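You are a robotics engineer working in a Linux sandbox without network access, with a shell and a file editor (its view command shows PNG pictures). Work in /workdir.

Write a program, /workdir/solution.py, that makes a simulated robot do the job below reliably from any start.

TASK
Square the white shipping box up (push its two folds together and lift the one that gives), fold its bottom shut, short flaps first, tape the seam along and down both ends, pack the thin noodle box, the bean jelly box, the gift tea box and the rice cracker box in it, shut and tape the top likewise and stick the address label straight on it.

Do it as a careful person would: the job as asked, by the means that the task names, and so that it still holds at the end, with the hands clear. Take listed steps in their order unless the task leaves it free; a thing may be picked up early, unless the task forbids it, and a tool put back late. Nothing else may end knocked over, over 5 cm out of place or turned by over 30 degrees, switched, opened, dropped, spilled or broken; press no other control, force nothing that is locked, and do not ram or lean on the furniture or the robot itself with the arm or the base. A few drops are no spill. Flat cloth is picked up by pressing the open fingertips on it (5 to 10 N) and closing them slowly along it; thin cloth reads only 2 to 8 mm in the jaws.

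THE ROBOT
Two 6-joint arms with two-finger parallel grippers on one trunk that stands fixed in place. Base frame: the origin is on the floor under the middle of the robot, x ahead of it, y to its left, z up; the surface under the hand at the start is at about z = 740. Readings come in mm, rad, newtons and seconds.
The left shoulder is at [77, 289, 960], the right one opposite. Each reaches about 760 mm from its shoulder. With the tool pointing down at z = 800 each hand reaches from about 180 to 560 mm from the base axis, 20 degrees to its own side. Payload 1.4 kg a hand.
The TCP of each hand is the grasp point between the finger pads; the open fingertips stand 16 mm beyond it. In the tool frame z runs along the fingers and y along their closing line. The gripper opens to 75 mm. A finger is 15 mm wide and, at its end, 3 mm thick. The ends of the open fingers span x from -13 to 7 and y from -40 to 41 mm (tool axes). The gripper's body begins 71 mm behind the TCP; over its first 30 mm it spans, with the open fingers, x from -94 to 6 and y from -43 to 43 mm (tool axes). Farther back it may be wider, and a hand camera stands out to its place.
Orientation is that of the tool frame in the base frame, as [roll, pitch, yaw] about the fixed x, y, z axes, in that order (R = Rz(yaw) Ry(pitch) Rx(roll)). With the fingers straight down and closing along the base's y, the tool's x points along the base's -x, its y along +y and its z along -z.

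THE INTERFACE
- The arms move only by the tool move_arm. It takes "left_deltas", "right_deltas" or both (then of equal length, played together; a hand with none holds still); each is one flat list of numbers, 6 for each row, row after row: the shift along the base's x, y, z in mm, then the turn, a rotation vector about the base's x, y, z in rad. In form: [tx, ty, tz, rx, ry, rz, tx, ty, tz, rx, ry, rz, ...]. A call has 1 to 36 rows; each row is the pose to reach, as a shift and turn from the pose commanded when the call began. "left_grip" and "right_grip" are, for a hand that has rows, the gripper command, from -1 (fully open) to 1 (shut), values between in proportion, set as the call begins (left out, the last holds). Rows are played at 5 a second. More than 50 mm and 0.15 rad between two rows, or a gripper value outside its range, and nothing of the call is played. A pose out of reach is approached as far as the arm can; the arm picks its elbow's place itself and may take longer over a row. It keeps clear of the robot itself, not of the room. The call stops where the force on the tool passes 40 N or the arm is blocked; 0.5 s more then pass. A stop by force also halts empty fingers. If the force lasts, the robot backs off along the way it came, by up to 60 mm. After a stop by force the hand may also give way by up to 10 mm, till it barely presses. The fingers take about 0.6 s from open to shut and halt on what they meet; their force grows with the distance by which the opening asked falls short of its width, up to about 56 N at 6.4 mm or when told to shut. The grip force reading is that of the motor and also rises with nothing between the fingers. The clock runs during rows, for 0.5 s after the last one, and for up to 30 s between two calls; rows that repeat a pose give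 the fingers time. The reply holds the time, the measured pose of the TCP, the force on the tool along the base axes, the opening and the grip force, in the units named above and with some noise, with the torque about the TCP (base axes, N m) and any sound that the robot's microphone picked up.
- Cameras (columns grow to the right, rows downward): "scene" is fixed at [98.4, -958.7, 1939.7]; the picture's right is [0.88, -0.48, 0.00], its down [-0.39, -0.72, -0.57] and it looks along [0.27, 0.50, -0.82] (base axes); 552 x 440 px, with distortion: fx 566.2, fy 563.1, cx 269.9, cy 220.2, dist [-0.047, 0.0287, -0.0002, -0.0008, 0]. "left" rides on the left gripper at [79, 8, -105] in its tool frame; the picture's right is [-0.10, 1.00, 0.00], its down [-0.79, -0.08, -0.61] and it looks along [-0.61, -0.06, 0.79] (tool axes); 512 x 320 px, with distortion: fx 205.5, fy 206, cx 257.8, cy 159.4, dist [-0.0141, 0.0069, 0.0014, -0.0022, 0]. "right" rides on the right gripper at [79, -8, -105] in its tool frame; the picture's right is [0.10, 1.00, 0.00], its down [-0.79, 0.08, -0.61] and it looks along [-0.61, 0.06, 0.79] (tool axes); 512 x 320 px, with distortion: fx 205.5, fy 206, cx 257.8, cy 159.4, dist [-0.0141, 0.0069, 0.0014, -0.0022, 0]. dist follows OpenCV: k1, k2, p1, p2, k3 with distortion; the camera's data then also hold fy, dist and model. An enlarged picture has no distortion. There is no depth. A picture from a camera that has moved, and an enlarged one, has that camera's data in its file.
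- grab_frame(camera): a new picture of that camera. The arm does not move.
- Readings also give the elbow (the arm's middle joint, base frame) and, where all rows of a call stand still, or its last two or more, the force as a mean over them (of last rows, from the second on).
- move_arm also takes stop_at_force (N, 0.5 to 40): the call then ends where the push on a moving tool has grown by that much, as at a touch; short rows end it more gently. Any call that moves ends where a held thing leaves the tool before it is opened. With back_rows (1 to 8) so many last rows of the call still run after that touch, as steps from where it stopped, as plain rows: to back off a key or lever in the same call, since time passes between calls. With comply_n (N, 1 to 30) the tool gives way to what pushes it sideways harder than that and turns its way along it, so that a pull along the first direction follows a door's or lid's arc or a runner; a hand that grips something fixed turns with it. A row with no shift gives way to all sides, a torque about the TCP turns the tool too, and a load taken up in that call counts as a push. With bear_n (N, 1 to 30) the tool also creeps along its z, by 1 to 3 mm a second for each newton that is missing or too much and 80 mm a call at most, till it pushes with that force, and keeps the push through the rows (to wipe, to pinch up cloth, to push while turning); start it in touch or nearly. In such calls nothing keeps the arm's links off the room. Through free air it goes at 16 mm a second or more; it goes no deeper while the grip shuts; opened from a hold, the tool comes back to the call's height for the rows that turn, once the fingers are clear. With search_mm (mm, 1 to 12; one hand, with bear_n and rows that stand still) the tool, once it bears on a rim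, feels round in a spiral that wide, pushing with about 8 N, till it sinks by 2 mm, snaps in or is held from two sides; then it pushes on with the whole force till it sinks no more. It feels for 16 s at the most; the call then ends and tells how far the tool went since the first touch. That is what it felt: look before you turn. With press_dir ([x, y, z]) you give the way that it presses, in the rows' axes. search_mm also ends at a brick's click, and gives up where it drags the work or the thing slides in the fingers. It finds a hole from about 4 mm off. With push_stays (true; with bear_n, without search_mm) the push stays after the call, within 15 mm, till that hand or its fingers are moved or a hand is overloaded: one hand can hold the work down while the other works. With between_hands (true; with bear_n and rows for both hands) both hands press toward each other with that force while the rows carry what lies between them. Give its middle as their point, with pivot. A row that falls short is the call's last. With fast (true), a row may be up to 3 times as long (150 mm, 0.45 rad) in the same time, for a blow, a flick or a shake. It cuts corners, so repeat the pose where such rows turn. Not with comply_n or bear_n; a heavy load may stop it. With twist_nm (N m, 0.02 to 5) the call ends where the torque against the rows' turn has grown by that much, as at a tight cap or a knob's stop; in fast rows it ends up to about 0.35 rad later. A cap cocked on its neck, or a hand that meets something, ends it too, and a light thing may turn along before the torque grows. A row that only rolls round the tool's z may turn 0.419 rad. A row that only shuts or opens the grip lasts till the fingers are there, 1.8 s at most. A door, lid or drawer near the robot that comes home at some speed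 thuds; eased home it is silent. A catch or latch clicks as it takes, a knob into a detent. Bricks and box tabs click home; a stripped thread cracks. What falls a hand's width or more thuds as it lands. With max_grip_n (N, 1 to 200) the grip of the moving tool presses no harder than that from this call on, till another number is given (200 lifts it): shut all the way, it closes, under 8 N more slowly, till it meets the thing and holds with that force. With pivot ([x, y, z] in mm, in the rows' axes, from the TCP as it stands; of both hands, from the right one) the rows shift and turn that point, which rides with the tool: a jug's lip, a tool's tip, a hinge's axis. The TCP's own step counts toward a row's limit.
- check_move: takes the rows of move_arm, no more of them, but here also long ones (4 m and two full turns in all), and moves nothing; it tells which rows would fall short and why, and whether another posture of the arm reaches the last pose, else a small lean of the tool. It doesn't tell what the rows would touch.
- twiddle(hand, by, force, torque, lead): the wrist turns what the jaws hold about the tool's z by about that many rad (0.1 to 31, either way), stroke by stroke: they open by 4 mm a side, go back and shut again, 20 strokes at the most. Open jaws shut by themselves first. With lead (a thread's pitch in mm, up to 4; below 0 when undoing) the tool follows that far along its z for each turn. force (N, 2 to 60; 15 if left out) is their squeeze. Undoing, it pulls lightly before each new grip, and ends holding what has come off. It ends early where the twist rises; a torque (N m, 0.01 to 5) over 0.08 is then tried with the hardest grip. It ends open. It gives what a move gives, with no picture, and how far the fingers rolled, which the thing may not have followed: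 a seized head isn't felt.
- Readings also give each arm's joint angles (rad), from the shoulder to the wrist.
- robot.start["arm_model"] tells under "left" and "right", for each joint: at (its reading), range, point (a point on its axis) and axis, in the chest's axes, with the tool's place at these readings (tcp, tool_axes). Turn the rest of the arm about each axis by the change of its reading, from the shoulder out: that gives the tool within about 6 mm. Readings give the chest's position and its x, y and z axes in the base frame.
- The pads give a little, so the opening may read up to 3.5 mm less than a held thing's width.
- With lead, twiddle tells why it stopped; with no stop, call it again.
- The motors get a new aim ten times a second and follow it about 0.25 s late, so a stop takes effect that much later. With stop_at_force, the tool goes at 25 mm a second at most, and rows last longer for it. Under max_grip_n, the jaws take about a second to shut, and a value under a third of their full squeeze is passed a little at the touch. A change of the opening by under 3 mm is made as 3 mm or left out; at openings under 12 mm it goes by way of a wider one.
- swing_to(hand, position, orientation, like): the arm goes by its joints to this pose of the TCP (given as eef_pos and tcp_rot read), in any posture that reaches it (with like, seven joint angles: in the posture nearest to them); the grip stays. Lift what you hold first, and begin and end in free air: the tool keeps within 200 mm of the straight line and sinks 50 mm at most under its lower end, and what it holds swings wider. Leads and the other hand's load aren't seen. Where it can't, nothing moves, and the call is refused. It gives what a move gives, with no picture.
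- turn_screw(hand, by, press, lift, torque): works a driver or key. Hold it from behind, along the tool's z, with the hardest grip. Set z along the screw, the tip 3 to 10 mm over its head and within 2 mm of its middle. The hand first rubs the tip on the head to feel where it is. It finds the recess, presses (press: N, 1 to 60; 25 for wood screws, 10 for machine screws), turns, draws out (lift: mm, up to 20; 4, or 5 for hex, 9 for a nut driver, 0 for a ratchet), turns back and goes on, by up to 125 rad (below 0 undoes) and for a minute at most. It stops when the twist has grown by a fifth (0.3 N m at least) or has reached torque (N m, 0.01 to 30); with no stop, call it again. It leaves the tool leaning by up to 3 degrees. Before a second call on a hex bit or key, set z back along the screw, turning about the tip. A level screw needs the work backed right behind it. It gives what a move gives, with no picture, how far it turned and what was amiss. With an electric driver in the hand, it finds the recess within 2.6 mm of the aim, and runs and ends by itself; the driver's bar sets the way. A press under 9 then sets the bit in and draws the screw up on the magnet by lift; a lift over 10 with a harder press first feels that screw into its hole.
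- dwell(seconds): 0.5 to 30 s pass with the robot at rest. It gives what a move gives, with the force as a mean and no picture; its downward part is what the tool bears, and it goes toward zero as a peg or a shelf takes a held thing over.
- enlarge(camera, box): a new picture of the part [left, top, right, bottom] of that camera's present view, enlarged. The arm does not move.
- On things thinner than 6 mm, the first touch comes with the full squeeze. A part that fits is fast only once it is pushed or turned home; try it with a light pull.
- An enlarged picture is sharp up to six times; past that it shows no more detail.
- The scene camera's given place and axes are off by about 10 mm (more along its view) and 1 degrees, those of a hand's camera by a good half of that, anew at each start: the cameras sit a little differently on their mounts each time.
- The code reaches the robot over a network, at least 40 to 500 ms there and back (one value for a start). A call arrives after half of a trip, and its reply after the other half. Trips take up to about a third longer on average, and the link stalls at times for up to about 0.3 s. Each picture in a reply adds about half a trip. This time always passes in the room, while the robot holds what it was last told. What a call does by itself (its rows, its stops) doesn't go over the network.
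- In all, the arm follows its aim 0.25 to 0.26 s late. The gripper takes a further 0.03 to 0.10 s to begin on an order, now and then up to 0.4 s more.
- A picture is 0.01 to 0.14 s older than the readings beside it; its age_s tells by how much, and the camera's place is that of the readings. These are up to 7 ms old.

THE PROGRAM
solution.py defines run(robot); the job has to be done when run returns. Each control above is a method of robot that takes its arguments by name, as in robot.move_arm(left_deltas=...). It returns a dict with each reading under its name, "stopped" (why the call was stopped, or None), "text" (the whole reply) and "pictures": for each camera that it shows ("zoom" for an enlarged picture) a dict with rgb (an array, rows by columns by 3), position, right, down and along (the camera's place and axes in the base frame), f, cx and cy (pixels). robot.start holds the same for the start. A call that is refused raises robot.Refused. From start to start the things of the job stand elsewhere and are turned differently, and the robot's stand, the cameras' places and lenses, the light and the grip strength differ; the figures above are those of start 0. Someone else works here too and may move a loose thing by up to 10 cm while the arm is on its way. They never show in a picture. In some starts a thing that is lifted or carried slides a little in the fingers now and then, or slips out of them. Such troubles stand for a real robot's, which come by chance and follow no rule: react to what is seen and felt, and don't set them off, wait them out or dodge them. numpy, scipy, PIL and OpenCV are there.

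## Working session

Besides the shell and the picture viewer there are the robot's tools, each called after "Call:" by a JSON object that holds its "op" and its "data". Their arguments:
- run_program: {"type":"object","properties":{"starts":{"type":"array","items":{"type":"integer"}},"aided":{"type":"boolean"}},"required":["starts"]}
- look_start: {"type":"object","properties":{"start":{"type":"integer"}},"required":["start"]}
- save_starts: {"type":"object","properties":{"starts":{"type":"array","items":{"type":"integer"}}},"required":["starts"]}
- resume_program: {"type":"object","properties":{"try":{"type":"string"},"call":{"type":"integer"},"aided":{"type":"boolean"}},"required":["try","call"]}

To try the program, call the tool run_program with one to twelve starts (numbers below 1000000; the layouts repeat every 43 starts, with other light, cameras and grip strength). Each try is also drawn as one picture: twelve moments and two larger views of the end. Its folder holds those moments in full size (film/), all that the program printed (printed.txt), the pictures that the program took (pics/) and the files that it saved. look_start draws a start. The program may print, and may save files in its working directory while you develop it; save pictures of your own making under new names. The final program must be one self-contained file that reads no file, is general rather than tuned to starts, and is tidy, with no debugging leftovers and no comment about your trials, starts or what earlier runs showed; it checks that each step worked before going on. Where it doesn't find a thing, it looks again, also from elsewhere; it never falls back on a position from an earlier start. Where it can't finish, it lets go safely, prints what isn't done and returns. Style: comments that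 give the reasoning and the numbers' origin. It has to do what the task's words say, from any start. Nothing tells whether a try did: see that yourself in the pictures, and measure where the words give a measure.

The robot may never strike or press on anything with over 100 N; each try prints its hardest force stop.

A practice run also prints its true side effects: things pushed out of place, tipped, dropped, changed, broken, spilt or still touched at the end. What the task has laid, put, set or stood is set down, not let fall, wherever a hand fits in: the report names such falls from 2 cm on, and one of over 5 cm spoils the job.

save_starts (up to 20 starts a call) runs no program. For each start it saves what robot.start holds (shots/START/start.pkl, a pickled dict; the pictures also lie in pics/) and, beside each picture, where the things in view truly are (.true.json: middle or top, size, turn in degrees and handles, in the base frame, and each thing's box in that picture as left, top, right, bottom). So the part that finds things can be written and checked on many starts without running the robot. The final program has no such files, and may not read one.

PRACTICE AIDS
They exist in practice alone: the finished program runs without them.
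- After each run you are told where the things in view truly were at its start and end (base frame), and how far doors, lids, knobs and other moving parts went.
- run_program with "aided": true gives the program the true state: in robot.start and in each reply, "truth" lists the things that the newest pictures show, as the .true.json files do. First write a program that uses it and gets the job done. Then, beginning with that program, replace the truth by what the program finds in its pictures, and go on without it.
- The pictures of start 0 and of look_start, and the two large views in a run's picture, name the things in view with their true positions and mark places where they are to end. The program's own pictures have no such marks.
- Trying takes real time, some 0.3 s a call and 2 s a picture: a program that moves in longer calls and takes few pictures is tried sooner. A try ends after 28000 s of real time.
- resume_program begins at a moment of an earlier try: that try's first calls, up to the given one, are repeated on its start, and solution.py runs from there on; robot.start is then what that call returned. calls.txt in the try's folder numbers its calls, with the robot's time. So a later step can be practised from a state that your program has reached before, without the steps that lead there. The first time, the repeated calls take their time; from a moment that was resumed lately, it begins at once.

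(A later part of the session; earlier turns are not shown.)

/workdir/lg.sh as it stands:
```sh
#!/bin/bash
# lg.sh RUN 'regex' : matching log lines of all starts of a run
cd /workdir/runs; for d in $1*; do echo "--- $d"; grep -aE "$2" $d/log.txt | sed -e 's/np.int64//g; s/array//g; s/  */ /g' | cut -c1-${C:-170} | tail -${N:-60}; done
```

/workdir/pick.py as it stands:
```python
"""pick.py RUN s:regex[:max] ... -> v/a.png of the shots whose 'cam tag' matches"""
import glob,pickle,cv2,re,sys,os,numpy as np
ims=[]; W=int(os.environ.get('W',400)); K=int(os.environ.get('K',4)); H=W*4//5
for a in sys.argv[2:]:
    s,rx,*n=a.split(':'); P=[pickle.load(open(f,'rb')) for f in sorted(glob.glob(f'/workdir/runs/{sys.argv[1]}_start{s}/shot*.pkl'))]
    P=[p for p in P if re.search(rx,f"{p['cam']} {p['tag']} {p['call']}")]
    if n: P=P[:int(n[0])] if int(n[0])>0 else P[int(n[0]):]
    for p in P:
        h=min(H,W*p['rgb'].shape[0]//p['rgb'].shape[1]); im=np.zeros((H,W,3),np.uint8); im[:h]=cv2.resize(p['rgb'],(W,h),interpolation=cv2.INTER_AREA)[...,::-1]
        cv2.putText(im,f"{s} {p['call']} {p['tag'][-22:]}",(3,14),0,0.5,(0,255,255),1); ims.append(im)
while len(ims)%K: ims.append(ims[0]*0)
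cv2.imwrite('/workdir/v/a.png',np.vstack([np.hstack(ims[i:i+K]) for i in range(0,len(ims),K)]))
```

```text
truly, parts that move: white shipping box left bottom flap turns from 90 (shut) to 0 (open) degrees: 0 at the start, 0 to 0 on the way, -0 at the end; white shipping box front bottom flap turns from 90 (shut) to 0 (open) degrees: 0 at the start, 0 to 0.9 on the way, 0.9 at the end; white shipping box left wall turns from 90 (shut) to 0 (open) degrees: 2 at the start, 2 to 135 on the way, 90.9 at the end; white shipping box back bottom flap turns from 90 (shut) to 0 (open) degrees: 0 at the start, -0.1 to 0 on the way, -0.1 at the end; white shipping box left top flap turns from 90 (shut) to 0 (open) degrees: 0 at the start, 0 to 3 on the way, 1.3 at the end; white shipping box front top flap turns from 90 (shut) to 0 (open) degrees: 0 at the start, 0 to 0.5 on the way, 0.4 at the end; white shipping box back wall turns from 90 (shut) to 0 (open) degrees: 178 at the start, 45 to 178 on the way, 89.1 at the end; white shipping box back top flap turns from 90 (shut) to 0 (open) degrees: 0 at the start, -0.7 to 0.3 on the way, 0.3 at the end

start 165: the program ran to its end; ended at 342 s after 157 calls; force stops 0; side effects: none; picture: runs/104_start165/film.png
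truly, at the start (base frame, mm): thin noodle box middle [458.0, 152.0, 754.0], turned -36.0 degrees; white shipping box inside top [345.0, -215.0, 828.0], turned -90.0 degrees; bean jelly box middle [335.0, -30.0, 755.0], turned 2.0 degrees; gift tea box middle [320.0, 48.0, 760.0], turned -2.0 degrees; rice cracker box middle [315.0, 130.0, 760.0], turned 1.0 degrees; address label middle [525.0, 0.0, 815.0], turned -90.0 degrees; white shipping box left bottom flap middle [300.0, -180.0, 749.0], turned to 0.0 degrees (shut 90.0, open 0.0); white shipping box front bottom flap middle [296.0, -215.0, 742.0], turned to 0.0 degrees (shut 90.0, open 0.0); white shipping box left wall middle [390.0, -180.0, 749.0], turned to 2.0 degrees (shut 90.0, open 0.0); white shipping box back bottom flap middle [296.0, -385.0, 752.0], turned to 0.0 degrees (shut 90.0, open 0.0); white shipping box left top flap middle [480.0, -180.0, 749.0], turned to 0.0 degrees (shut 90.0, open 0.0); white shipping box back wall middle [390.0, -385.0, 752.0], turned to 178.0 degrees (shut 90.0, open 0.0); white shipping box front top flap middle [484.0, -215.0, 742.0], turned to 0.0 degrees (shut 90.0, open 0.0); white shipping box right bottom flap middle [300.0, -420.0, 745.0], turned to -0.0 degrees (shut 90.0, open 0.0); white shipping box right wall middle [390.0, -420.0, 745.0], turned to 2.0 degrees (shut 90.0, open 0.0); white shipping box back top flap middle [484.0, -385.0, 752.0], turned to 0.0 degrees (shut 90.0, open 0.0)
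truly, at the end (base frame, mm): white shipping box middle [310.0, -241.0, 876.0], turned -89.0 degrees; thin noodle box middle [458.0, 152.0, 754.0], turned -36.0 degrees; bean jelly box middle [373.0, 246.0, 755.0], turned 17.0 degrees; gift tea box middle [320.0, 48.0, 760.0], turned -2.0 degrees; rice cracker box middle [315.0, 130.0, 760.0], turned 1.0 degrees; address label middle [525.0, 0.0, 815.0], turned -90.0 degrees; white shipping box right bottom flap middle [399.0, -361.0, 966.0], turned to 0.0 degrees (shut 90.0, open 0.0); white shipping box right wall middle [399.0, -361.0, 876.0], turned to 89.7 degrees (shut 90.0, open 0.0); white shipping box right top flap middle [399.0, -361.0, 787.0], turned to -0.0 degrees (shut 90.0, open 0.0); blue tape gun middle [303.0, -708.0, 769.0], turned 1.0 degrees; white shipping box front bottom flap middle [310.0, -241.0, 970.0], turned to 0.6 degrees (shut 90.0, open 0.0); white shipping box back bottom flap middle [483.0, -238.0, 970.0], turned to -0.0 degrees (shut 90.0, open 0.0); white shipping box back wall middle [483.0, -238.0, 876.0], turned to 90.3 degrees (shut 90.0, open 0.0); white shipping box front top flap middle [310.0, -241.0, 783.0], turned to 0.2 degrees (shut 90.0, open 0.0); white shipping box back top flap middle [483.0, -238.0, 783.0], turned to 0.4 degrees (shut 90.0, open 0.0); white shipping box left bottom flap middle [394.0, -118.0, 966.0], turned to 1.3 degrees (shut 90.0, open 0.0)
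truly, parts that move: white shipping box left bottom flap turns from 90 (shut) to 0 (open) degrees: 0 at the start, 0 to 13.6 on the way, 1.3 at the end; white shipping box front bottom flap turns from 90 (shut) to 0 (open) degrees: 0 at the start, 0 to 0.6 on the way, 0.6 at the end; white shipping box left wall turns from 90 (shut) to 0 (open) degrees: 2 at the start, 2 to 135 on the way, 89.7 at the end; white shipping box back bottom flap turns from 90 (shut) to 0 (open) degrees: 0 at the start, 0 to 0 on the way, -0 at the end; white shipping box left top flap turns from 90 (shut) to 0 (open) degrees: 0 at the start, 0 to 1.3 on the way, 1.2 at the end; white shipping box back wall turns from 90 (shut) to 0 (open) degrees: 178 at the start, 45 to 178 on the way, 90.3 at the end; white shipping box front top flap turns from 90 (shut) to 0 (open) degrees: 0 at the start, 0 to 0.6 on the way, 0.2 at the end; white shipping box right bottom flap turns from 90 (shut) to 0 (open) degrees: -0 at the start, -0 to -0 on the way, 0 at the end

start 161: the program ran to its end; ended at 546 s after 216 calls; force stops 0; side effects: none; picture: runs/104_start161/film.png
truly, at the start (base frame, mm): thin noodle box middle [593.0, 88.0, 754.0], turned 178.0 degrees; white shipping box inside top [340.0, -302.0, 828.0], turned -77.0 degrees; bean jelly box middle [354.0, -91.0, 755.0], turned -7.0 degrees; gift tea box middle [356.0, 0.0, 760.0], turned 4.0 degrees; rice cracker box middle [417.0, 161.0, 760.0], turned -101.0 degrees; address label middle [552.0, -61.0, 815.0], turned -128.0 degrees; white shipping box left bottom flap middle [288.0, -278.0, 749.0], turned to 0.0 degrees (shut 90.0, open 0.0); white shipping box front bottom flap middle [292.0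, -313.0, 742.0], turned to 0.0 degrees (shut 90.0, open 0.0); white shipping box left wall middle [376.0, -258.0, 749.0], turned to 2.0 degrees (shut 90.0, open 0.0); white shipping box left top flap middle [464.0, -238.0, 749.0], turned to 0.0 degrees (shut 90.0, open 0.0); white shipping box back bottom flap middle [330.0, -479.0, 752.0], turned to 0.0 degrees (shut 90.0, open 0.0); white shipping box front top flap middle [475.0, -272.0, 742.0], turned to 0.0 degrees (shut 90.0, open 0.0); white shipping box back wall middle [422.0, -458.0, 752.0], turned to 178.0 degrees (shut 90.0, open 0.0); white shipping box right bottom flap middle [342.0, -512.0, 745.0], turned to -0.0 degrees (shut 90.0, open 0.0); white shipping box back top flap middle [513.0, -437.0, 752.0], turned to 0.0 degrees (shut 90.0, open 0.0); white shipping box right top flap middle [517.0, -472.0, 745.0], turned to -0.0 degrees (shut 90.0, open 0.0)
truly, at the end (base frame, mm): white shipping box middle [370.0, -249.0, 742.0], turned -124.0 degrees; thin noodle box middle [593.0, 88.0, 754.0], turned 178.0 degrees; white shipping box inside top [333.0, -224.0, 828.0], turned -124.0 degrees; bean jelly box middle [398.0, 73.0, 755.0], turned 0.0 degrees; gift tea box middle [356.0, 0.0, 760.0], turned 4.0 degrees; rice cracker box middle [417.0, 161.0, 760.0], turned -101.0 degrees; address label middle [553.0, -61.0, 815.0], turned -128.0 degrees; white shipping box right top flap middle [375.0, -402.0, 828.0], turned to -0.0 degrees (shut 90.0, open 0.0); white shipping box back top flap middle [446.0, -304.0, 916.0], turned to -1.0 degrees (shut 90.0, open 0.0); white shipping box right wall middle [301.0, -351.0, 829.0], turned to 89.0 degrees (shut 90.0, open 0.0); white shipping box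 back wall middle [369.0, -251.0, 915.0], turned to 91.0 degrees (shut 90.0, open 0.0); blue tape gun middle [278.0, -758.0, 769.0], turned -2.0 degrees; white shipping box right bottom flap middle [227.0, -300.0, 828.0], turned to -0.0 degrees (shut 90.0, open 0.0); white shipping box back bottom flap middle [291.0, -198.0, 916.0], turned to -1.1 degrees (shut 90.0, open 0.0); white shipping box front top flap middle [448.0, -302.0, 742.0], turned to 0.3 degrees (shut 90.0, open 0.0); box leaflet middle [707.0, -527.0, 873.0], turned -86.0 degrees
truly, parts that move: white shipping box left bottom flap turns from 90 (shut) to 0 (open) degrees: 0 at the start, 0 to 18.6 on the way, 4 at the end; white shipping box front bottom flap turns from 90 (shut) to 0 (open) degrees: 0 at the start, -0.5 to 2.2 on the way, 1.1 at the end; white shipping box left wall turns from 90 (shut) to 0 (open) degrees: 2 at the start, 2 to 114.1 on the way, 89 at the end; white shipping box left top flap turns from 90 (shut) to 0 (open) degrees: 0 at the start, 0 to 6.8 on the way, 1.3 at the end; white shipping box back bottom flap turns from 90 (shut) to 0 (open) degrees: 0 at the start, -1.4 to 0 on the way, -1.1 at the end; white shipping box front top flap turns from 90 (shut) to 0 (open) degrees: 0 at the start, 0 to 0.3 on the way, 0.3 at the end; white shipping box back wall turns from 90 (shut) to 0 (open) degrees: 178 at the start, 45 to 178 on the way, 91 at the end; white shipping box right bottom flap turns from 90 (shut) to 0 (open) degrees: -0 at the start, -0 to -0 on the way, -0 at the end
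Trouble with standing it up: out of reach, approached as far as the arm can: row 6 (row 6: the arm would meet the robot's body; short by 10.0 mm and 0.0 rad
Trouble with standing it up: out of reach, approached as far as the arm can: row 6 (row 6: the arm would meet the robot's body; short by 10.0 mm and 0.0 rad
Trouble with standing it up: out of reach, approached as far as the arm can: row 6 (row 6: the arm would meet the robot's body; short by 11.0 mm and 0.0 rad
Trouble with standing it up: out of reach, approached as far as the arm can: row 6 (row 6: the arm would meet the robot's body; short by 9.0 mm and 0.0 rad

start 172: the program ran to its end; ended at 232 s after 124 calls; force stops 0; side effects: none; picture: runs/104_start172/film.png
truly, at the start (base frame, mm): thin noodle box middle [559.0, 148.0, 754.0], turned -15.0 degrees; white shipping box inside top [363.0, -196.0, 828.0], turned -99.0 degrees; bean jelly box middle [393.0, -26.0, 755.0], turned -8.0 degrees; gift tea box middle [407.0, 55.0, 760.0], turned -1.0 degrees; rice cracker box middle [396.0, 154.0, 760.0], turned -90.0 degrees; address label middle [597.0, -10.0, 815.0], turned -67.0 degrees; white shipping box left bottom flap middle [324.0, -154.0, 749.0], turned to 0.0 degrees (shut 90.0, open 0.0); white shipping box front bottom flap middle [315.0, -188.0, 742.0], turned to 0.0 degrees (shut 90.0, open 0.0); white shipping box left wall middle [413.0, -168.0, 749.0], turned to 2.0 degrees (shut 90.0, open 0.0); white shipping box left top flap middle [502.0, -183.0, 749.0], turned to 0.0 degrees (shut 90.0, open 0.0); white shipping box front top flap middle [500.0, -218.0, 742.0], turned to 0.0 degrees (shut 90.0, open 0.0); white shipping box back bottom flap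 middle [287.0, -355.0, 752.0], turned to 0.0 degrees (shut 90.0, open 0.0); white shipping box back wall middle [380.0, -371.0, 752.0], turned to 178.0 degrees (shut 90.0, open 0.0); white shipping box right bottom flap middle [285.0, -391.0, 745.0], turned to -0.0 degrees (shut 90.0, open 0.0); white shipping box right wall middle [374.0, -405.0, 745.0], turned to 2.0 degrees (shut 90.0, open 0.0); white shipping box back top flap middle [472.0, -386.0, 752.0], turned to 0.0 degrees (shut 90.0, open 0.0)
truly, at the end (base frame, mm): white shipping box middle [317.0, -240.0, 876.0], turned -91.0 degrees; thin noodle box middle [559.0, 148.0, 754.0], turned -15.0 degrees; white shipping box inside top [404.0, -241.0, 921.0], turned -91.0 degrees; bean jelly box middle [393.0, -26.0, 755.0], turned -8.0 degrees; gift tea box middle [407.0, 55.0, 760.0], turned -1.0 degrees; rice cracker box middle [396.0, 154.0, 760.0], turned -90.0 degrees; address label middle [597.0, -10.0, 815.0], turned -67.0 degrees; white shipping box right bottom flap middle [402.0, -365.0, 966.0], turned to 0.0 degrees (shut 90.0, open 0.0); white shipping box right wall middle [402.0, -365.0, 876.0], turned to 88.5 degrees (shut 90.0, open 0.0); blue tape gun middle [301.0, -708.0, 769.0], turned 3.0 degrees; white shipping box right top flap middle [402.0, -365.0, 787.0], turned to -0.0 degrees (shut 90.0, open 0.0); white shipping box front bottom flap middle [317.0, -240.0, 970.0], turned to 0.1 degrees (shut 90.0, open 0.0); white shipping box back bottom flap middle [491.0, -247.0, 970.0], turned to -0.0 degrees (shut 90.0, open 0.0); white shipping box back wall middle [491.0, -247.0, 876.0], turned to 91.5 degrees (shut 90.0, open 0.0); white shipping box front top flap middle [318.0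, -240.0, 783.0], turned to 0.5 degrees (shut 90.0, open 0.0); white shipping box back top flap middle [491.0, -247.0, 783.0], turned to 0.2 degrees (shut 90.0, open 0.0)
truly, parts that move: white shipping box left bottom flap turns from 90 (shut) to 0 (open) degrees: 0 at the start, 0 to 0 on the way, -0 at the end; white shipping box front bottom flap turns from 90 (shut) to 0 (open) degrees: 0 at the start, 0 to 0.1 on the way, 0.1 at the end; white shipping box left wall turns from 90 (shut) to 0 (open) degrees: 2 at the start, 2 to 135 on the way, 88.5 at the end; white shipping box left top flap turns from 90 (shut) to 0 (open) degrees: 0 at the start, 0 to 11.5 on the way, 1.3 at the end; white shipping box front top flap turns from 90 (shut) to 0 (open) degrees: 0 at the start, 0 to 0.5 on the way, 0.5 at the end; white shipping box back bottom flap turns from 90 (shut) to 0 (open) degrees: 0 at the start, 0 to 0 on the way, -0 at the end; white shipping box back wall turns from 90 (shut) to 0 (open) degrees: 178 at the start, 45 to 178 on the way, 91.5 at the end; white shipping box right bottom flap turns from 90 (shut) to 0 (open) degrees: -0 at the start, -0 to -0 on the way, 0 at the end

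start 173: the program ran to its end; ended at 298 s after 135 calls; force stops 0; side effects: none; picture: runs/104_start173/film.png
truly, at the start (base frame, mm): white shipping box middle [440.0, -65.0, 742.0], turned -90.0 degrees; thin noodle box middle [561.0, 299.0, 754.0], turned 87.0 degrees; white shipping box inside top [395.0, -65.0, 828.0], turned -90.0 degrees; bean jelly box middle [492.0, 275.0, 755.0], turned 95.0 degrees; gift tea box middle [454.0, 138.0, 760.0], turned -148.0 degrees; rice cracker box middle [305.0, 336.0, 760.0], turned -66.0 degrees; address label middle [575.0, 150.0, 815.0], turned -90.0 degrees; white shipping box left bottom flap middle [350.0, -30.0, 749.0], turned to 0.0 degrees (shut 90.0, open 0.0); white shipping box front bottom flap middle [346.0, -65.0, 742.0], turned to 0.0 degrees (shut 90.0, open 0.0); white shipping box left wall middle [440.0, -30.0, 749.0], turned to 2.0 degrees (shut 90.0, open 0.0); white shipping box back bottom flap middle [346.0, -235.0, 752.0], turned to 0.0 degrees (shut 90.0, open 0.0); white shipping box back wall middle [440.0, -235.0, 752.0], turned to 178.0 degrees (shut 90.0, open 0.0); white shipping box left top flap middle [530.0, -30.0, 749.0], turned to 0.0 degrees (shut 90.0, open 0.0); white shipping box front top flap middle [534.0, -65.0, 742.0], turned to 0.0 degrees (shut 90.0, open 0.0); white shipping box back top flap middle [534.0, -235.0, 752.0], turned to 0.0 degrees (shut 90.0, open 0.0); label feeder middle [601.0, 150.0, 777.0], turned -90.0 degrees
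truly, at the end (base frame, mm): white shipping box middle [327.0, -226.0, 876.0], turned -91.0 degrees; thin noodle box middle [561.0, 299.0, 754.0], turned 87.0 degrees; white shipping box inside top [414.0, -227.0, 921.0], turned -91.0 degrees; bean jelly box middle [492.0, 275.0, 755.0], turned 95.0 degrees; gift tea box middle [454.0, 138.0, 760.0], turned -148.0 degrees; rice cracker box middle [305.0, 336.0, 760.0], turned -66.0 degrees; address label middle [575.0, 150.0, 815.0], turned -90.0 degrees; white shipping box right bottom flap middle [412.0, -350.0, 966.0], turned to 0.0 degrees (shut 90.0, open 0.0); white shipping box right wall middle [413.0, -350.0, 876.0], turned to 89.1 degrees (shut 90.0, open 0.0); blue tape gun middle [333.0, -690.0, 769.0], turned 7.0 degrees; white shipping box right top flap middle [412.0, -350.0, 787.0], turned to -0.0 degrees (shut 90.0, open 0.0); white shipping box front bottom flap middle [327.0, -226.0, 970.0], turned to 0.1 degrees (shut 90.0, open 0.0); white shipping box back bottom flap middle [501.0, -231.0, 970.0], turned to -0.0 degrees (shut 90.0, open 0.0); white shipping box back wall middle [501.0, -231.0, 876.0], turned to 90.9 degrees (shut 90.0, open 0.0); white shipping box front top flap middle [327.0, -226.0, 783.0], turned to 0.4 degrees (shut 90.0, open 0.0); white shipping box back top flap middle [500.0, -231.0, 783.0], turned to 0.4 degrees (shut 90.0, open 0.0)
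truly, parts that move: white shipping box left bottom flap turns from 90 (shut) to 0 (open) degrees: 0 at the start, 0 to 0 on the way, -0 at the end; white shipping box front bottom flap turns from 90 (shut) to 0 (open) degrees: 0 at the start, 0 to 0.1 on the way, 0.1 at the end; white shipping box left wall turns from 90 (shut) to 0 (open) degrees: 2 at the start, 2 to 135 on the way, 89.1 at the end; white shipping box back bottom flap turns from 90 (shut) to 0 (open) degrees: 0 at the start, 0 to 0 on the way, -0 at the end; white shipping box back wall turns from 90 (shut) to 0 (open) degrees: 178 at the start, 45 to 178 on the way, 90.9 at the end; white shipping box left top flap turns from 90 (shut) to 0 (open) degrees: 0 at the start, 0 to 3.4 on the way, 1.2 at the end; white shipping box front top flap turns from 90 (shut) to 0 (open) degrees: 0 at the start, 0 to 0.4 on the way, 0.4 at the end; white shipping box back top flap turns from 90 (shut) to 0 (open) degrees: 0 at the start, 0 to 0.4 on the way, 0.4 at the end

start 175: the program ran to its end; ended at 248 s after 126 calls; force stops 0; side effects: none; picture: runs/104_start175/film.png
truly, at the start (base frame, mm): white shipping box middle [363.0, -130.0, 742.0], turned -87.0 degrees; thin noodle box middle [514.0, 259.0, 754.0], turned -147.0 degrees; white shipping box inside top [319.0, -133.0, 828.0], turned -87.0 degrees; bean jelly box middle [308.0, 61.0, 755.0], turned 8.0 degrees; gift tea box middle [341.0, 178.0, 760.0], turned 3.0 degrees; rice cracker box middle [289.0, 296.0, 760.0], turned -120.0 degrees; address label middle [529.0, 90.0, 815.0], turned -110.0 degrees; white shipping box left bottom flap middle [271.0, -100.0, 749.0], turned to 0.0 degrees (shut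 90.0, open 0.0); white shipping box left wall middle [361.0, -95.0, 749.0], turned to 2.0 degrees (shut 90.0, open 0.0); white shipping box front bottom flap middle [269.0, -136.0, 742.0], turned to 0.0 degrees (shut 90.0, open 0.0); white shipping box left top flap middle [451.0, -90.0, 749.0], turned to 0.0 degrees (shut 90.0, open 0.0); white shipping box front top flap middle [457.0, -124.0, 742.0], turned to 0.0 degrees (shut 90.0, open 0.0); white shipping box back bottom flap middle [280.0, -305.0, 752.0], turned to 0.0 degrees (shut 90.0, open 0.0); white shipping box back wall middle [373.0, -300.0, 752.0], turned to 178.0 degrees (shut 90.0, open 0.0); white shipping box right bottom flap middle [286.0, -340.0, 745.0], turned to -0.0 degrees (shut 90.0, open 0.0); white shipping box right wall middle [375.0, -335.0, 745.0], turned to 2.0 degrees (shut 90.0, open 0.0)
truly, at the end (base frame, mm): white shipping box middle [319.0, -232.0, 876.0], turned -92.0 degrees; thin noodle box middle [514.0, 259.0, 754.0], turned -147.0 degrees; white shipping box inside top [406.0, -235.0, 921.0], turned -92.0 degrees; bean jelly box middle [308.0, 61.0, 755.0], turned 8.0 degrees; gift tea box middle [341.0, 178.0, 760.0], turned 3.0 degrees; rice cracker box middle [289.0, 296.0, 760.0], turned -120.0 degrees; address label middle [529.0, 90.0, 815.0], turned -110.0 degrees; white shipping box right bottom flap middle [402.0, -354.0, 966.0], turned to 0.0 degrees (shut 90.0, open 0.0); white shipping box right wall middle [402.0, -355.0, 876.0], turned to 91.2 degrees (shut 90.0, open 0.0); blue tape gun middle [322.0, -696.0, 769.0], turned 5.0 degrees; white shipping box right top flap middle [402.0, -355.0, 787.0], turned to -0.0 degrees (shut 90.0, open 0.0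); white shipping box front bottom flap middle [319.0, -232.0, 970.0], turned to 0.0 degrees (shut 90.0, open 0.0); white shipping box back bottom flap middle [493.0, -234.0, 970.0], turned to -0.0 degrees (shut 90.0, open 0.0); white shipping box back wall middle [493.0, -234.0, 876.0], turned to 88.8 degrees (shut 90.0, open 0.0); white shipping box front top flap middle [319.0, -232.0, 783.0], turned to 0.5 degrees (shut 90.0, open 0.0); white shipping box back top flap middle [492.0, -234.0, 783.0], turned to 1.0 degrees (shut 90.0, open 0.0)
truly, parts that move: white shipping box left bottom flap turns from 90 (shut) to 0 (open) degrees: 0 at the start, 0 to 0 on the way, -0 at the end; white shipping box left wall turns from 90 (shut) to 0 (open) degrees: 2 at the start, 2 to 135 on the way, 91.2 at the end; white shipping box front bottom flap turns from 90 (shut) to 0 (open) degrees: 0 at the start, 0 to 0 on the way, 0 at the end; white shipping box left top flap turns from 90 (shut) to 0 (open) degrees: 0 at the start, 0 to 3 on the way, 1.2 at the end; white shipping box front top flap turns from 90 (shut) to 0 (open) degrees: 0 at the start, 0 to 0.6 on the way, 0.5 at the end; white shipping box back bottom flap turns from 90 (shut) to 0 (open) degrees: 0 at the start, 0 to 0 on the way, -0 at the end; white shipping box back wall turns from 90 (shut) to 0 (open) degrees: 178 at the start, 45 to 178 on the way, 88.8 at the end; white shipping box right bottom flap turns from 90 (shut) to 0 (open) degrees: -0 at the start, -0 to -0 on the way, 0 at the end

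start 176: the program ran to its end; ended at 312 s after 143 calls; force stops 0; side effects: none; picture: runs/104_start176/film.png
truly, at the start (base frame, mm): white shipping box middle [461.0, -236.0, 742.0], turned -78.0 degrees; thin noodle box middle [654.0, 105.0, 754.0], turned 172.0 degrees; white shipping box inside top [417.0, -245.0, 828.0], turned -78.0 degrees; bean jelly box middle [566.0, 243.0, 755.0], turned -169.0 degrees; gift tea box middle [514.0, -11.0, 760.0], turned -47.0 degrees; rice cracker box middle [389.0, -20.0, 760.0], turned 130.0 degrees; address label middle [675.0, -54.0, 815.0], turned -74.0 degrees; white shipping box left bottom flap middle [365.0, -220.0, 749.0], turned to 0.0 degrees (shut 90.0, open 0.0); white shipping box front bottom flap middle [369.0, -255.0, 742.0], turned to 0.0 degrees (shut 90.0, open 0.0); white shipping box left wall middle [453.0, -201.0, 749.0], turned to 2.0 degrees (shut 90.0, open 0.0); white shipping box left top flap middle [541.0, -183.0, 749.0], turned to 0.0 degrees (shut 90.0, open 0.0); white shipping box back bottom flap middle [404.0, -421.0, 752.0], turned to 0.0 degrees (shut 90.0, open 0.0); white shipping box front top flap middle [552.0, -216.0, 742.0], turned to 0.0 degrees (shut 90.0, open 0.0); white shipping box back wall middle [496.0, -402.0, 752.0], turned to 178.0 degrees (shut 90.0, open 0.0); white shipping box back top flap middle [588.0, -382.0, 752.0], turned to 0.0 degrees (shut 90.0, open 0.0)
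truly, at the end (base frame, mm): white shipping box middle [332.0, -283.0, 876.0], turned -91.0 degrees; thin noodle box middle [654.0, 105.0, 754.0], turned 172.0 degrees; white shipping box inside top [419.0, -284.0, 921.0], turned -91.0 degrees; bean jelly box middle [566.0, 243.0, 755.0], turned -169.0 degrees; gift tea box middle [514.0, -11.0, 760.0], turned -47.0 degrees; rice cracker box middle [389.0, -20.0, 760.0], turned 130.0 degrees; address label middle [675.0, -54.0, 815.0], turned -74.0 degrees; white shipping box right bottom flap middle [418.0, -403.0, 966.0], turned to 0.5 degrees (shut 90.0, open 0.0); white shipping box right wall middle [418.0, -403.0, 876.0], turned to 91.9 degrees (shut 90.0, open 0.0); white shipping box front bottom flap middle [332.0, -283.0, 970.0], turned to 0.8 degrees (shut 90.0, open 0.0); white shipping box right top flap middle [418.0, -403.0, 787.0], turned to -0.0 degrees (shut 90.0, open 0.0); white shipping box back bottom flap middle [505.0, -279.0, 970.0], turned to -0.0 degrees (shut 90.0, open 0.0); blue tape gun middle [322.0, -745.0, 769.0], turned 3.0 degrees; white shipping box back wall middle [505.0, -279.0, 876.0], turned to 88.1 degrees (shut 90.0, open 0.0); white shipping box front top flap middle [332.0, -283.0, 783.0], turned to 0.1 degrees (shut 90.0, open 0.0); white shipping box back top flap middle [505.0, -279.0, 783.0], turned to 0.2 degrees (shut 90.0, open 0.0)
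truly, parts that move: white shipping box left bottom flap turns from 90 (shut) to 0 (open) degrees: 0 at the start, 0 to 0 on the way, -0 at the end; white shipping box front bottom flap turns from 90 (shut) to 0 (open) degrees: 0 at the start, 0 to 0.8 on the way, 0.8 at the end; white shipping box left wall turns from 90 (shut) to 0 (open) degrees: 2 at the start, 2 to 135 on the way, 91.9 at the end; white shipping box left top flap turns from 90 (shut) to 0 (open) degrees: 0 at the start, 0 to 0 on the way, 0 at the end; white shipping box back bottom flap turns from 90 (shut) to 0 (open) degrees: 0 at the start, 0 to 0 on the way, -0 at the end; white shipping box front top flap turns from 90 (shut) to 0 (open) degrees: 0 at the start, -0.1 to 0.1 on the way, 0.1 at the end; white shipping box back wall turns from 90 (shut) to 0 (open) degrees: 178 at the start, 45 to 178 on the way, 88.1 at the end; white shipping box back top flap turns from 90 (shut) to 0 (open) degrees: 0 at the start, 0 to 0.2 on the way, 0.2 at the end

start 178: the program ran to its end; ended at 240 s after 131 calls; force stops 0; side effects: none; picture: runs/104_start178/film.png
truly, at the start (base frame, mm): white shipping box middle [429.0, -125.0, 742.0], turned -85.0 degrees; thin noodle box middle [547.0, 296.0, 754.0], turned -35.0 degrees; white shipping box inside top [385.0, -130.0, 828.0], turned -85.0 degrees; bean jelly box middle [497.0, 115.0, 755.0], turned -96.0 degrees; gift tea box middle [378.0, 176.0, 760.0], turned -133.0 degrees; rice cracker box middle [403.0, 304.0, 760.0], turned -33.0 degrees; address label middle [593.0, 104.0, 815.0], turned -96.0 degrees; white shipping box left bottom flap middle [337.0, -99.0, 749.0], turned to 0.0 degrees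 (shut 90.0, open 0.0); white shipping box front bottom flap middle [336.0, -134.0, 742.0], turned to 0.0 degrees (shut 90.0, open 0.0); white shipping box left wall middle [426.0, -90.0, 749.0], turned to 2.0 degrees (shut 90.0, open 0.0); white shipping box back bottom flap middle [352.0, -303.0, 752.0], turned to 0.0 degrees (shut 90.0, open 0.0); white shipping box left top flap middle [516.0, -82.0, 749.0], turned to 0.0 degrees (shut 90.0, open 0.0); label feeder middle [619.0, 101.0, 777.0], turned -96.0 degrees; white shipping box front top flap middle [523.0, -117.0, 742.0], turned to 0.0 degrees (shut 90.0, open 0.0); white shipping box right bottom flap middle [359.0, -338.0, 745.0], turned to -0.0 degrees (shut 90.0, open 0.0); white shipping box back wall middle [445.0, -295.0, 752.0], turned to 178.0 degrees (shut 90.0, open 0.0)
truly, at the end (base frame, mm): white shipping box middle [311.0, -231.0, 876.0], turned -92.0 degrees; thin noodle box middle [547.0, 296.0, 754.0], turned -35.0 degrees; white shipping box inside top [398.0, -234.0, 921.0], turned -92.0 degrees; bean jelly box middle [497.0, 115.0, 755.0], turned -96.0 degrees; gift tea box middle [378.0, 176.0, 760.0], turned -133.0 degrees; rice cracker box middle [403.0, 304.0, 760.0], turned -33.0 degrees; address label middle [593.0, 104.0, 815.0], turned -96.0 degrees; white shipping box right bottom flap middle [394.0, -353.0, 966.0], turned to 0.0 degrees (shut 90.0, open 0.0); white shipping box right wall middle [394.0, -353.0, 876.0], turned to 91.9 degrees (shut 90.0, open 0.0); blue tape gun middle [313.0, -690.0, 769.0], turned 6.0 degrees; white shipping box right top flap middle [394.0, -353.0, 787.0], turned to -0.0 degrees (shut 90.0, open 0.0); white shipping box front bottom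 flap middle [311.0, -231.0, 970.0], turned to 0.0 degrees (shut 90.0, open 0.0); white shipping box back bottom flap middle [485.0, -230.0, 970.0], turned to -0.0 degrees (shut 90.0, open 0.0); white shipping box back wall middle [485.0, -230.0, 876.0], turned to 88.1 degrees (shut 90.0, open 0.0); white shipping box front top flap middle [311.0, -231.0, 783.0], turned to 0.5 degrees (shut 90.0, open 0.0); white shipping box back top flap middle [484.0, -230.0, 783.0], turned to 0.5 degrees (shut 90.0, open 0.0)
truly, parts that move: white shipping box left bottom flap turns from 90 (shut) to 0 (open) degrees: 0 at the start, 0 to 0 on the way, -0 at the end; white shipping box front bottom flap turns from 90 (shut) to 0 (open) degrees: 0 at the start, 0 to 0 on the way, 0 at the end; white shipping box left wall turns from 90 (shut) to 0 (open) degrees: 2 at the start, 2 to 135 on the way, 91.9 at the end; white shipping box back bottom flap turns from 90 (shut) to 0 (open) degrees: 0 at the start, 0 to 0 on the way, -0 at the end; white shipping box left top flap turns from 90 (shut) to 0 (open) degrees: 0 at the start, 0 to 3.6 on the way, 1.2 at the end; white shipping box front top flap turns from 90 (shut) to 0 (open) degrees: 0 at the start, 0 to 0.7 on the way, 0.5 at the end; white shipping box right bottom flap turns from 90 (shut) to 0 (open) degrees: -0 at the start, -0 to -0 on the way, 0 at the end; white shipping box back wall turns from 90 (shut) to 0 (open) degrees: 178 at the start, 45 to 178 on the way, 88.1 at the end

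start 183: the program ran to its end; ended at 276 s after 142 calls; force stops 0; side effects: none; picture: runs/104_start183/film.png
truly, at the start (base frame, mm): white shipping box middle [307.0, -112.0, 742.0], turned -90.0 degrees; thin noodle box middle [395.0, 262.0, 754.0], turned -92.0 degrees; white shipping box inside top [263.0, -112.0, 828.0], turned -90.0 degrees; bean jelly box middle [299.0, 49.0, 755.0], turned -3.0 degrees; gift tea box middle [325.0, 127.0, 760.0], turned -168.0 degrees; rice cracker box middle [238.0, 310.0, 760.0], turned 134.0 degrees; address label middle [513.0, 44.0, 815.0], turned -78.0 degrees; white shipping box left wall middle [307.0, -77.0, 749.0], turned to 2.0 degrees (shut 90.0, open 0.0); white shipping box left top flap middle [397.0, -77.0, 749.0], turned to 0.0 degrees (shut 90.0, open 0.0); white shipping box front top flap middle [401.0, -112.0, 742.0], turned to 0.0 degrees (shut 90.0, open 0.0); white shipping box left bottom flap middle [217.0, -77.0, 749.0], turned to 0.0 degrees (shut 90.0, open 0.0); white shipping box front bottom flap middle [213.0, -112.0, 742.0], turned to 0.0 degrees (shut 90.0, open 0.0); white shipping box back wall middle [308.0, -282.0, 752.0], turned to 178.0 degrees (shut 90.0, open 0.0); white shipping box back top flap middle [401.0, -282.0, 752.0], turned to 0.0 degrees (shut 90.0, open 0.0); white shipping box back bottom flap middle [214.0, -282.0, 752.0], turned to 0.0 degrees (shut 90.0, open 0.0); white shipping box right wall middle [308.0, -317.0, 745.0], turned to 2.0 degrees (shut 90.0, open 0.0)
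truly, at the end (base frame, mm): white shipping box middle [326.0, -254.0, 876.0], turned -90.0 degrees; thin noodle box middle [395.0, 262.0, 754.0], turned -92.0 degrees; bean jelly box middle [299.0, 49.0, 755.0], turned -3.0 degrees; gift tea box middle [325.0, 127.0, 760.0], turned -168.0 degrees; rice cracker box middle [238.0, 310.0, 760.0], turned 134.0 degrees; address label middle [513.0, 44.0, 815.0], turned -78.0 degrees; white shipping box right bottom flap middle [413.0, -375.0, 966.0], turned to -0.1 degrees (shut 90.0, open 0.0); white shipping box right wall middle [413.0, -375.0, 876.0], turned to 91.0 degrees (shut 90.0, open 0.0); white shipping box front bottom flap middle [326.0, -254.0, 970.0], turned to -0.2 degrees (shut 90.0, open 0.0); white shipping box right top flap middle [413.0, -375.0, 787.0], turned to -0.0 degrees (shut 90.0, open 0.0); blue tape gun middle [284.0, -717.0, 769.0], turned 0.0 degrees; white shipping box back bottom flap middle [500.0, -251.0, 970.0], turned to -0.0 degrees (shut 90.0, open 0.0); white shipping box front top flap middle [326.0, -254.0, 783.0], turned to 0.3 degrees (shut 90.0, open 0.0); white shipping box back top flap middle [500.0, -251.0, 783.0], turned to 0.4 degrees (shut 90.0, open 0.0); white shipping box left bottom flap middle [413.0, -131.0, 966.0], turned to 0.0 degrees (shut 90.0, open 0.0)
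truly, parts that move: white shipping box left wall turns from 90 (shut) to 0 (open) degrees: 2 at the start, 2 to 135 on the way, 91 at the end; white shipping box left top flap turns from 90 (shut) to 0 (open) degrees: 0 at the start, 0 to 0 on the way, 0 at the end; white shipping box front top flap turns from 90 (shut) to 0 (open) degrees: 0 at the start, 0 to 0.5 on the way, 0.3 at the end; white shipping box left bottom flap turns from 90 (shut) to 0 (open) degrees: 0 at the start, 0 to 0 on the way, 0 at the end; white shipping box front bottom flap turns from 90 (shut) to 0 (open) degrees: 0 at the start, -0.3 to 0 on the way, -0.2 at the end; white shipping box back wall turns from 90 (shut) to 0 (open) degrees: 178 at the start, 45 to 178 on the way, 89 at the end; white shipping box back top flap turns from 90 (shut) to 0 (open) degrees: 0 at the start, 0 to 0.4 on the way, 0.4 at the end; white shipping box back bottom flap turns from 90 (shut) to 0 (open) degrees: 0 at the start, 0 to 0 on the way, -0 at the end

start 186: the program ran to its end; ended at 243 s after 133 calls; force stops 0; side effects: none; picture: runs/104_start186/film.png
truly, at the start (base frame, mm): thin noodle box middle [431.0, 194.0, 754.0], turned -46.0 degrees; white shipping box inside top [429.0, -257.0, 828.0], turned -73.0 degrees; bean jelly box middle [429.0, -35.0, 755.0], turned 17.0 degrees; gift tea box middle [476.0, 62.0, 760.0], turned 159.0 degrees; rice cracker box middle [596.0, 232.0, 760.0], turned -65.0 degrees; address label middle [678.0, -18.0, 815.0], turned -63.0 degrees; white shipping box left bottom flap middle [376.0, -237.0, 749.0], turned to 0.0 degrees (shut 90.0, open 0.0); white shipping box front bottom flap middle [382.0, -272.0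, 742.0], turned to 0.0 degrees (shut 90.0, open 0.0); white shipping box left wall middle [461.0, -211.0, 749.0], turned to 2.0 degrees (shut 90.0, open 0.0); white shipping box left top flap middle [547.0, -184.0, 749.0], turned to 0.0 degrees (shut 90.0, open 0.0); white shipping box front top flap middle [562.0, -216.0, 742.0], turned to 0.0 degrees (shut 90.0, open 0.0); white shipping box back bottom flap middle [433.0, -434.0, 752.0], turned to 0.0 degrees (shut 90.0, open 0.0); white shipping box back wall middle [522.0, -406.0, 752.0], turned to 178.0 degrees (shut 90.0, open 0.0); white shipping box right bottom flap middle [447.0, -467.0, 745.0], turned to -0.0 degrees (shut 90.0, open 0.0); white shipping box right wall middle [533.0, -440.0, 745.0], turned to 2.0 degrees (shut 90.0, open 0.0)
truly, at the end (base frame, mm): white shipping box middle [335.0, -266.0, 876.0], turned -92.0 degrees; thin noodle box middle [431.0, 194.0, 754.0], turned -46.0 degrees; white shipping box inside top [421.0, -269.0, 921.0], turned -92.0 degrees; bean jelly box middle [429.0, -35.0, 755.0], turned 17.0 degrees; gift tea box middle [476.0, 62.0, 760.0], turned 159.0 degrees; rice cracker box middle [596.0, 232.0, 760.0], turned -65.0 degrees; address label middle [678.0, -18.0, 815.0], turned -63.0 degrees; white shipping box right bottom flap middle [417.0, -390.0, 966.0], turned to -0.0 degrees (shut 90.0, open 0.0); white shipping box right wall middle [417.0, -390.0, 876.0], turned to 90.5 degrees (shut 90.0, open 0.0); white shipping box front bottom flap middle [335.0, -266.0, 970.0], turned to 0.0 degrees (shut 90.0, open 0.0); white shipping box right top flap middle [417.0, -390.0, 787.0], turned to -0.0 degrees (shut 90.0, open 0.0); blue tape gun middle [334.0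, -736.0, 769.0], turned 5.0 degrees; white shipping box back bottom flap middle [508.0, -271.0, 970.0], turned to -0.0 degrees (shut 90.0, open 0.0); white shipping box back wall middle [508.0, -271.0, 876.0], turned to 89.5 degrees (shut 90.0, open 0.0); white shipping box front top flap middle [335.0, -266.0, 783.0], turned to 0.3 degrees (shut 90.0, open 0.0); white shipping box back top flap middle [508.0, -271.0, 783.0], turned to 0.2 degrees (shut 90.0, open 0.0)
truly, parts that move: white shipping box left bottom flap turns from 90 (shut) to 0 (open) degrees: 0 at the start, 0 to 0 on the way, 0 at the end; white shipping box front bottom flap turns from 90 (shut) to 0 (open) degrees: 0 at the start, 0 to 0 on the way, 0 at the end; white shipping box left wall turns from 90 (shut) to 0 (open) degrees: 2 at the start, 2 to 135 on the way, 90.5 at the end; white shipping box left top flap turns from 90 (shut) to 0 (open) degrees: 0 at the start, 0 to 2.3 on the way, 1.3 at the end; white shipping box front top flap turns from 90 (shut) to 0 (open) degrees: 0 at the start, 0 to 0.4 on the way, 0.3 at the end; white shipping box back bottom flap turns from 90 (shut) to 0 (open) degrees: 0 at the start, 0 to 0 on the way, -0 at the end; white shipping box back wall turns from 90 (shut) to 0 (open) degrees: 178 at the start, 45 to 178 on the way, 89.5 at the end; white shipping box right bottom flap turns from 90 (shut) to 0 (open) degrees: -0 at the start, -0 to -0 on the way, -0 at the end
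```

```bash
cd /workdir; ./lg.sh 104_start161 'station|flat \[|crease|slid|span|find the carton|tumble|FAILED|true box|~|==' | cut -c1-170 | head -70; W=300 K=5 python3 pick.py 104 '161:^scene.*(crack|bend_over|tumble|find_box):20'
```

```text
--- 104_start161
== 0 finding the things
== 1 making room
[53 101s] station [ 380. -305. -90.] 2.73 ('bean jelly box', (-1, np.float64(0.0), np.float64(0.0), np.float64(-0.0), np.float64(0.0)), ([ 380., 70., -180.]))
[74 162s] station [ 380. -305. -90.] 20 False
== 2 squaring the box
[97 191s] station [ 380. -305. -90.] 20 False
[97 191s] flat [ 363. -292. -77.8] [ 380. -305. -90.]
[104 211s] flat [ 395.8 -315.6 -93.6] [ 380. -305. -90.]
[112 224s] crease 750.34 3 -0.43
[113 226s] slid 2 8.79
[115 232s] slid 0.5 2.43
[118 240s] span 409.79 17.13
== 3 standing it up
[131 269s] find the carton (([ 382.1, -233.6, -104.2, 25.6]), 180, 403, 33)
[147 326s] find the carton (([ 373.8, -211.5, -109.4, 49.3]), 157, 307, 42)
[163 385s] find the carton (([ 350.5, -246.3, -124.4, -3.7]), 165, 395, 25)
[163 385s] tumble {'left': (38, 35), 'right': (38, 0)}
 ~ right hand out of reach, approached as far as the arm can: row 6 (row 6: the arm would meet the robot's body; short by 10.0 mm and 0.0 rad) call 165
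FAILED Trouble("out of reach, approached as far as the arm can: row 6 (row 6: the arm would meet the robot's body; short by 10.0 mm and 0.0 rad") attempt:312 stand_up:336
[177 429s] find the carton (([ 349.2, -247.7, -124.5, -2.9]), 149, 391, 10)
[177 429s] tumble {'left': (38, 35), 'right': (38, 0)}
 ~ right hand out of reach, approached as far as the arm can: row 6 (row 6: the arm would meet the robot's body; short by 10.0 mm and 0.0 rad) call 179
FAILED Trouble("out of reach, approached as far as the arm can: row 6 (row 6: the arm would meet the robot's body; short by 10.0 mm and 0.0 rad") attempt:312 stand_up:336
[191 472s] find the carton (([ 350. , -247.5, -124.5, -2.7]), 163, 386, 25)
[191 472s] tumble {'left': (38, 35), 'right': (38, 0)}
 ~ right hand out of reach, approached as far as the arm can: row 6 (row 6: the arm would meet the robot's body; short by 11.0 mm and 0.0 rad) call 193
FAILED Trouble("out of reach, approached as far as the arm can: row 6 (row 6: the arm would meet the robot's body; short by 11.0 mm and 0.0 rad") attempt:312 stand_up:336
[205 502s] find the carton (([ 349.1, -248.2, -124.6, -2.7]), 147, 390, 11)
[205 502s] tumble {'left': (38, 35), 'right': (38, 0)}
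 ~ right hand out of reach, approached as far as the arm can: row 6 (row 6: the arm would meet the robot's body; short by 9.0 mm and 0.0 rad) call 207
FAILED Trouble("out of reach, approached as far as the arm can: row 6 (row 6: the arm would meet the robot's body; short by 9.0 mm and 0.0 rad") attempt:312 stand_up:336 
```

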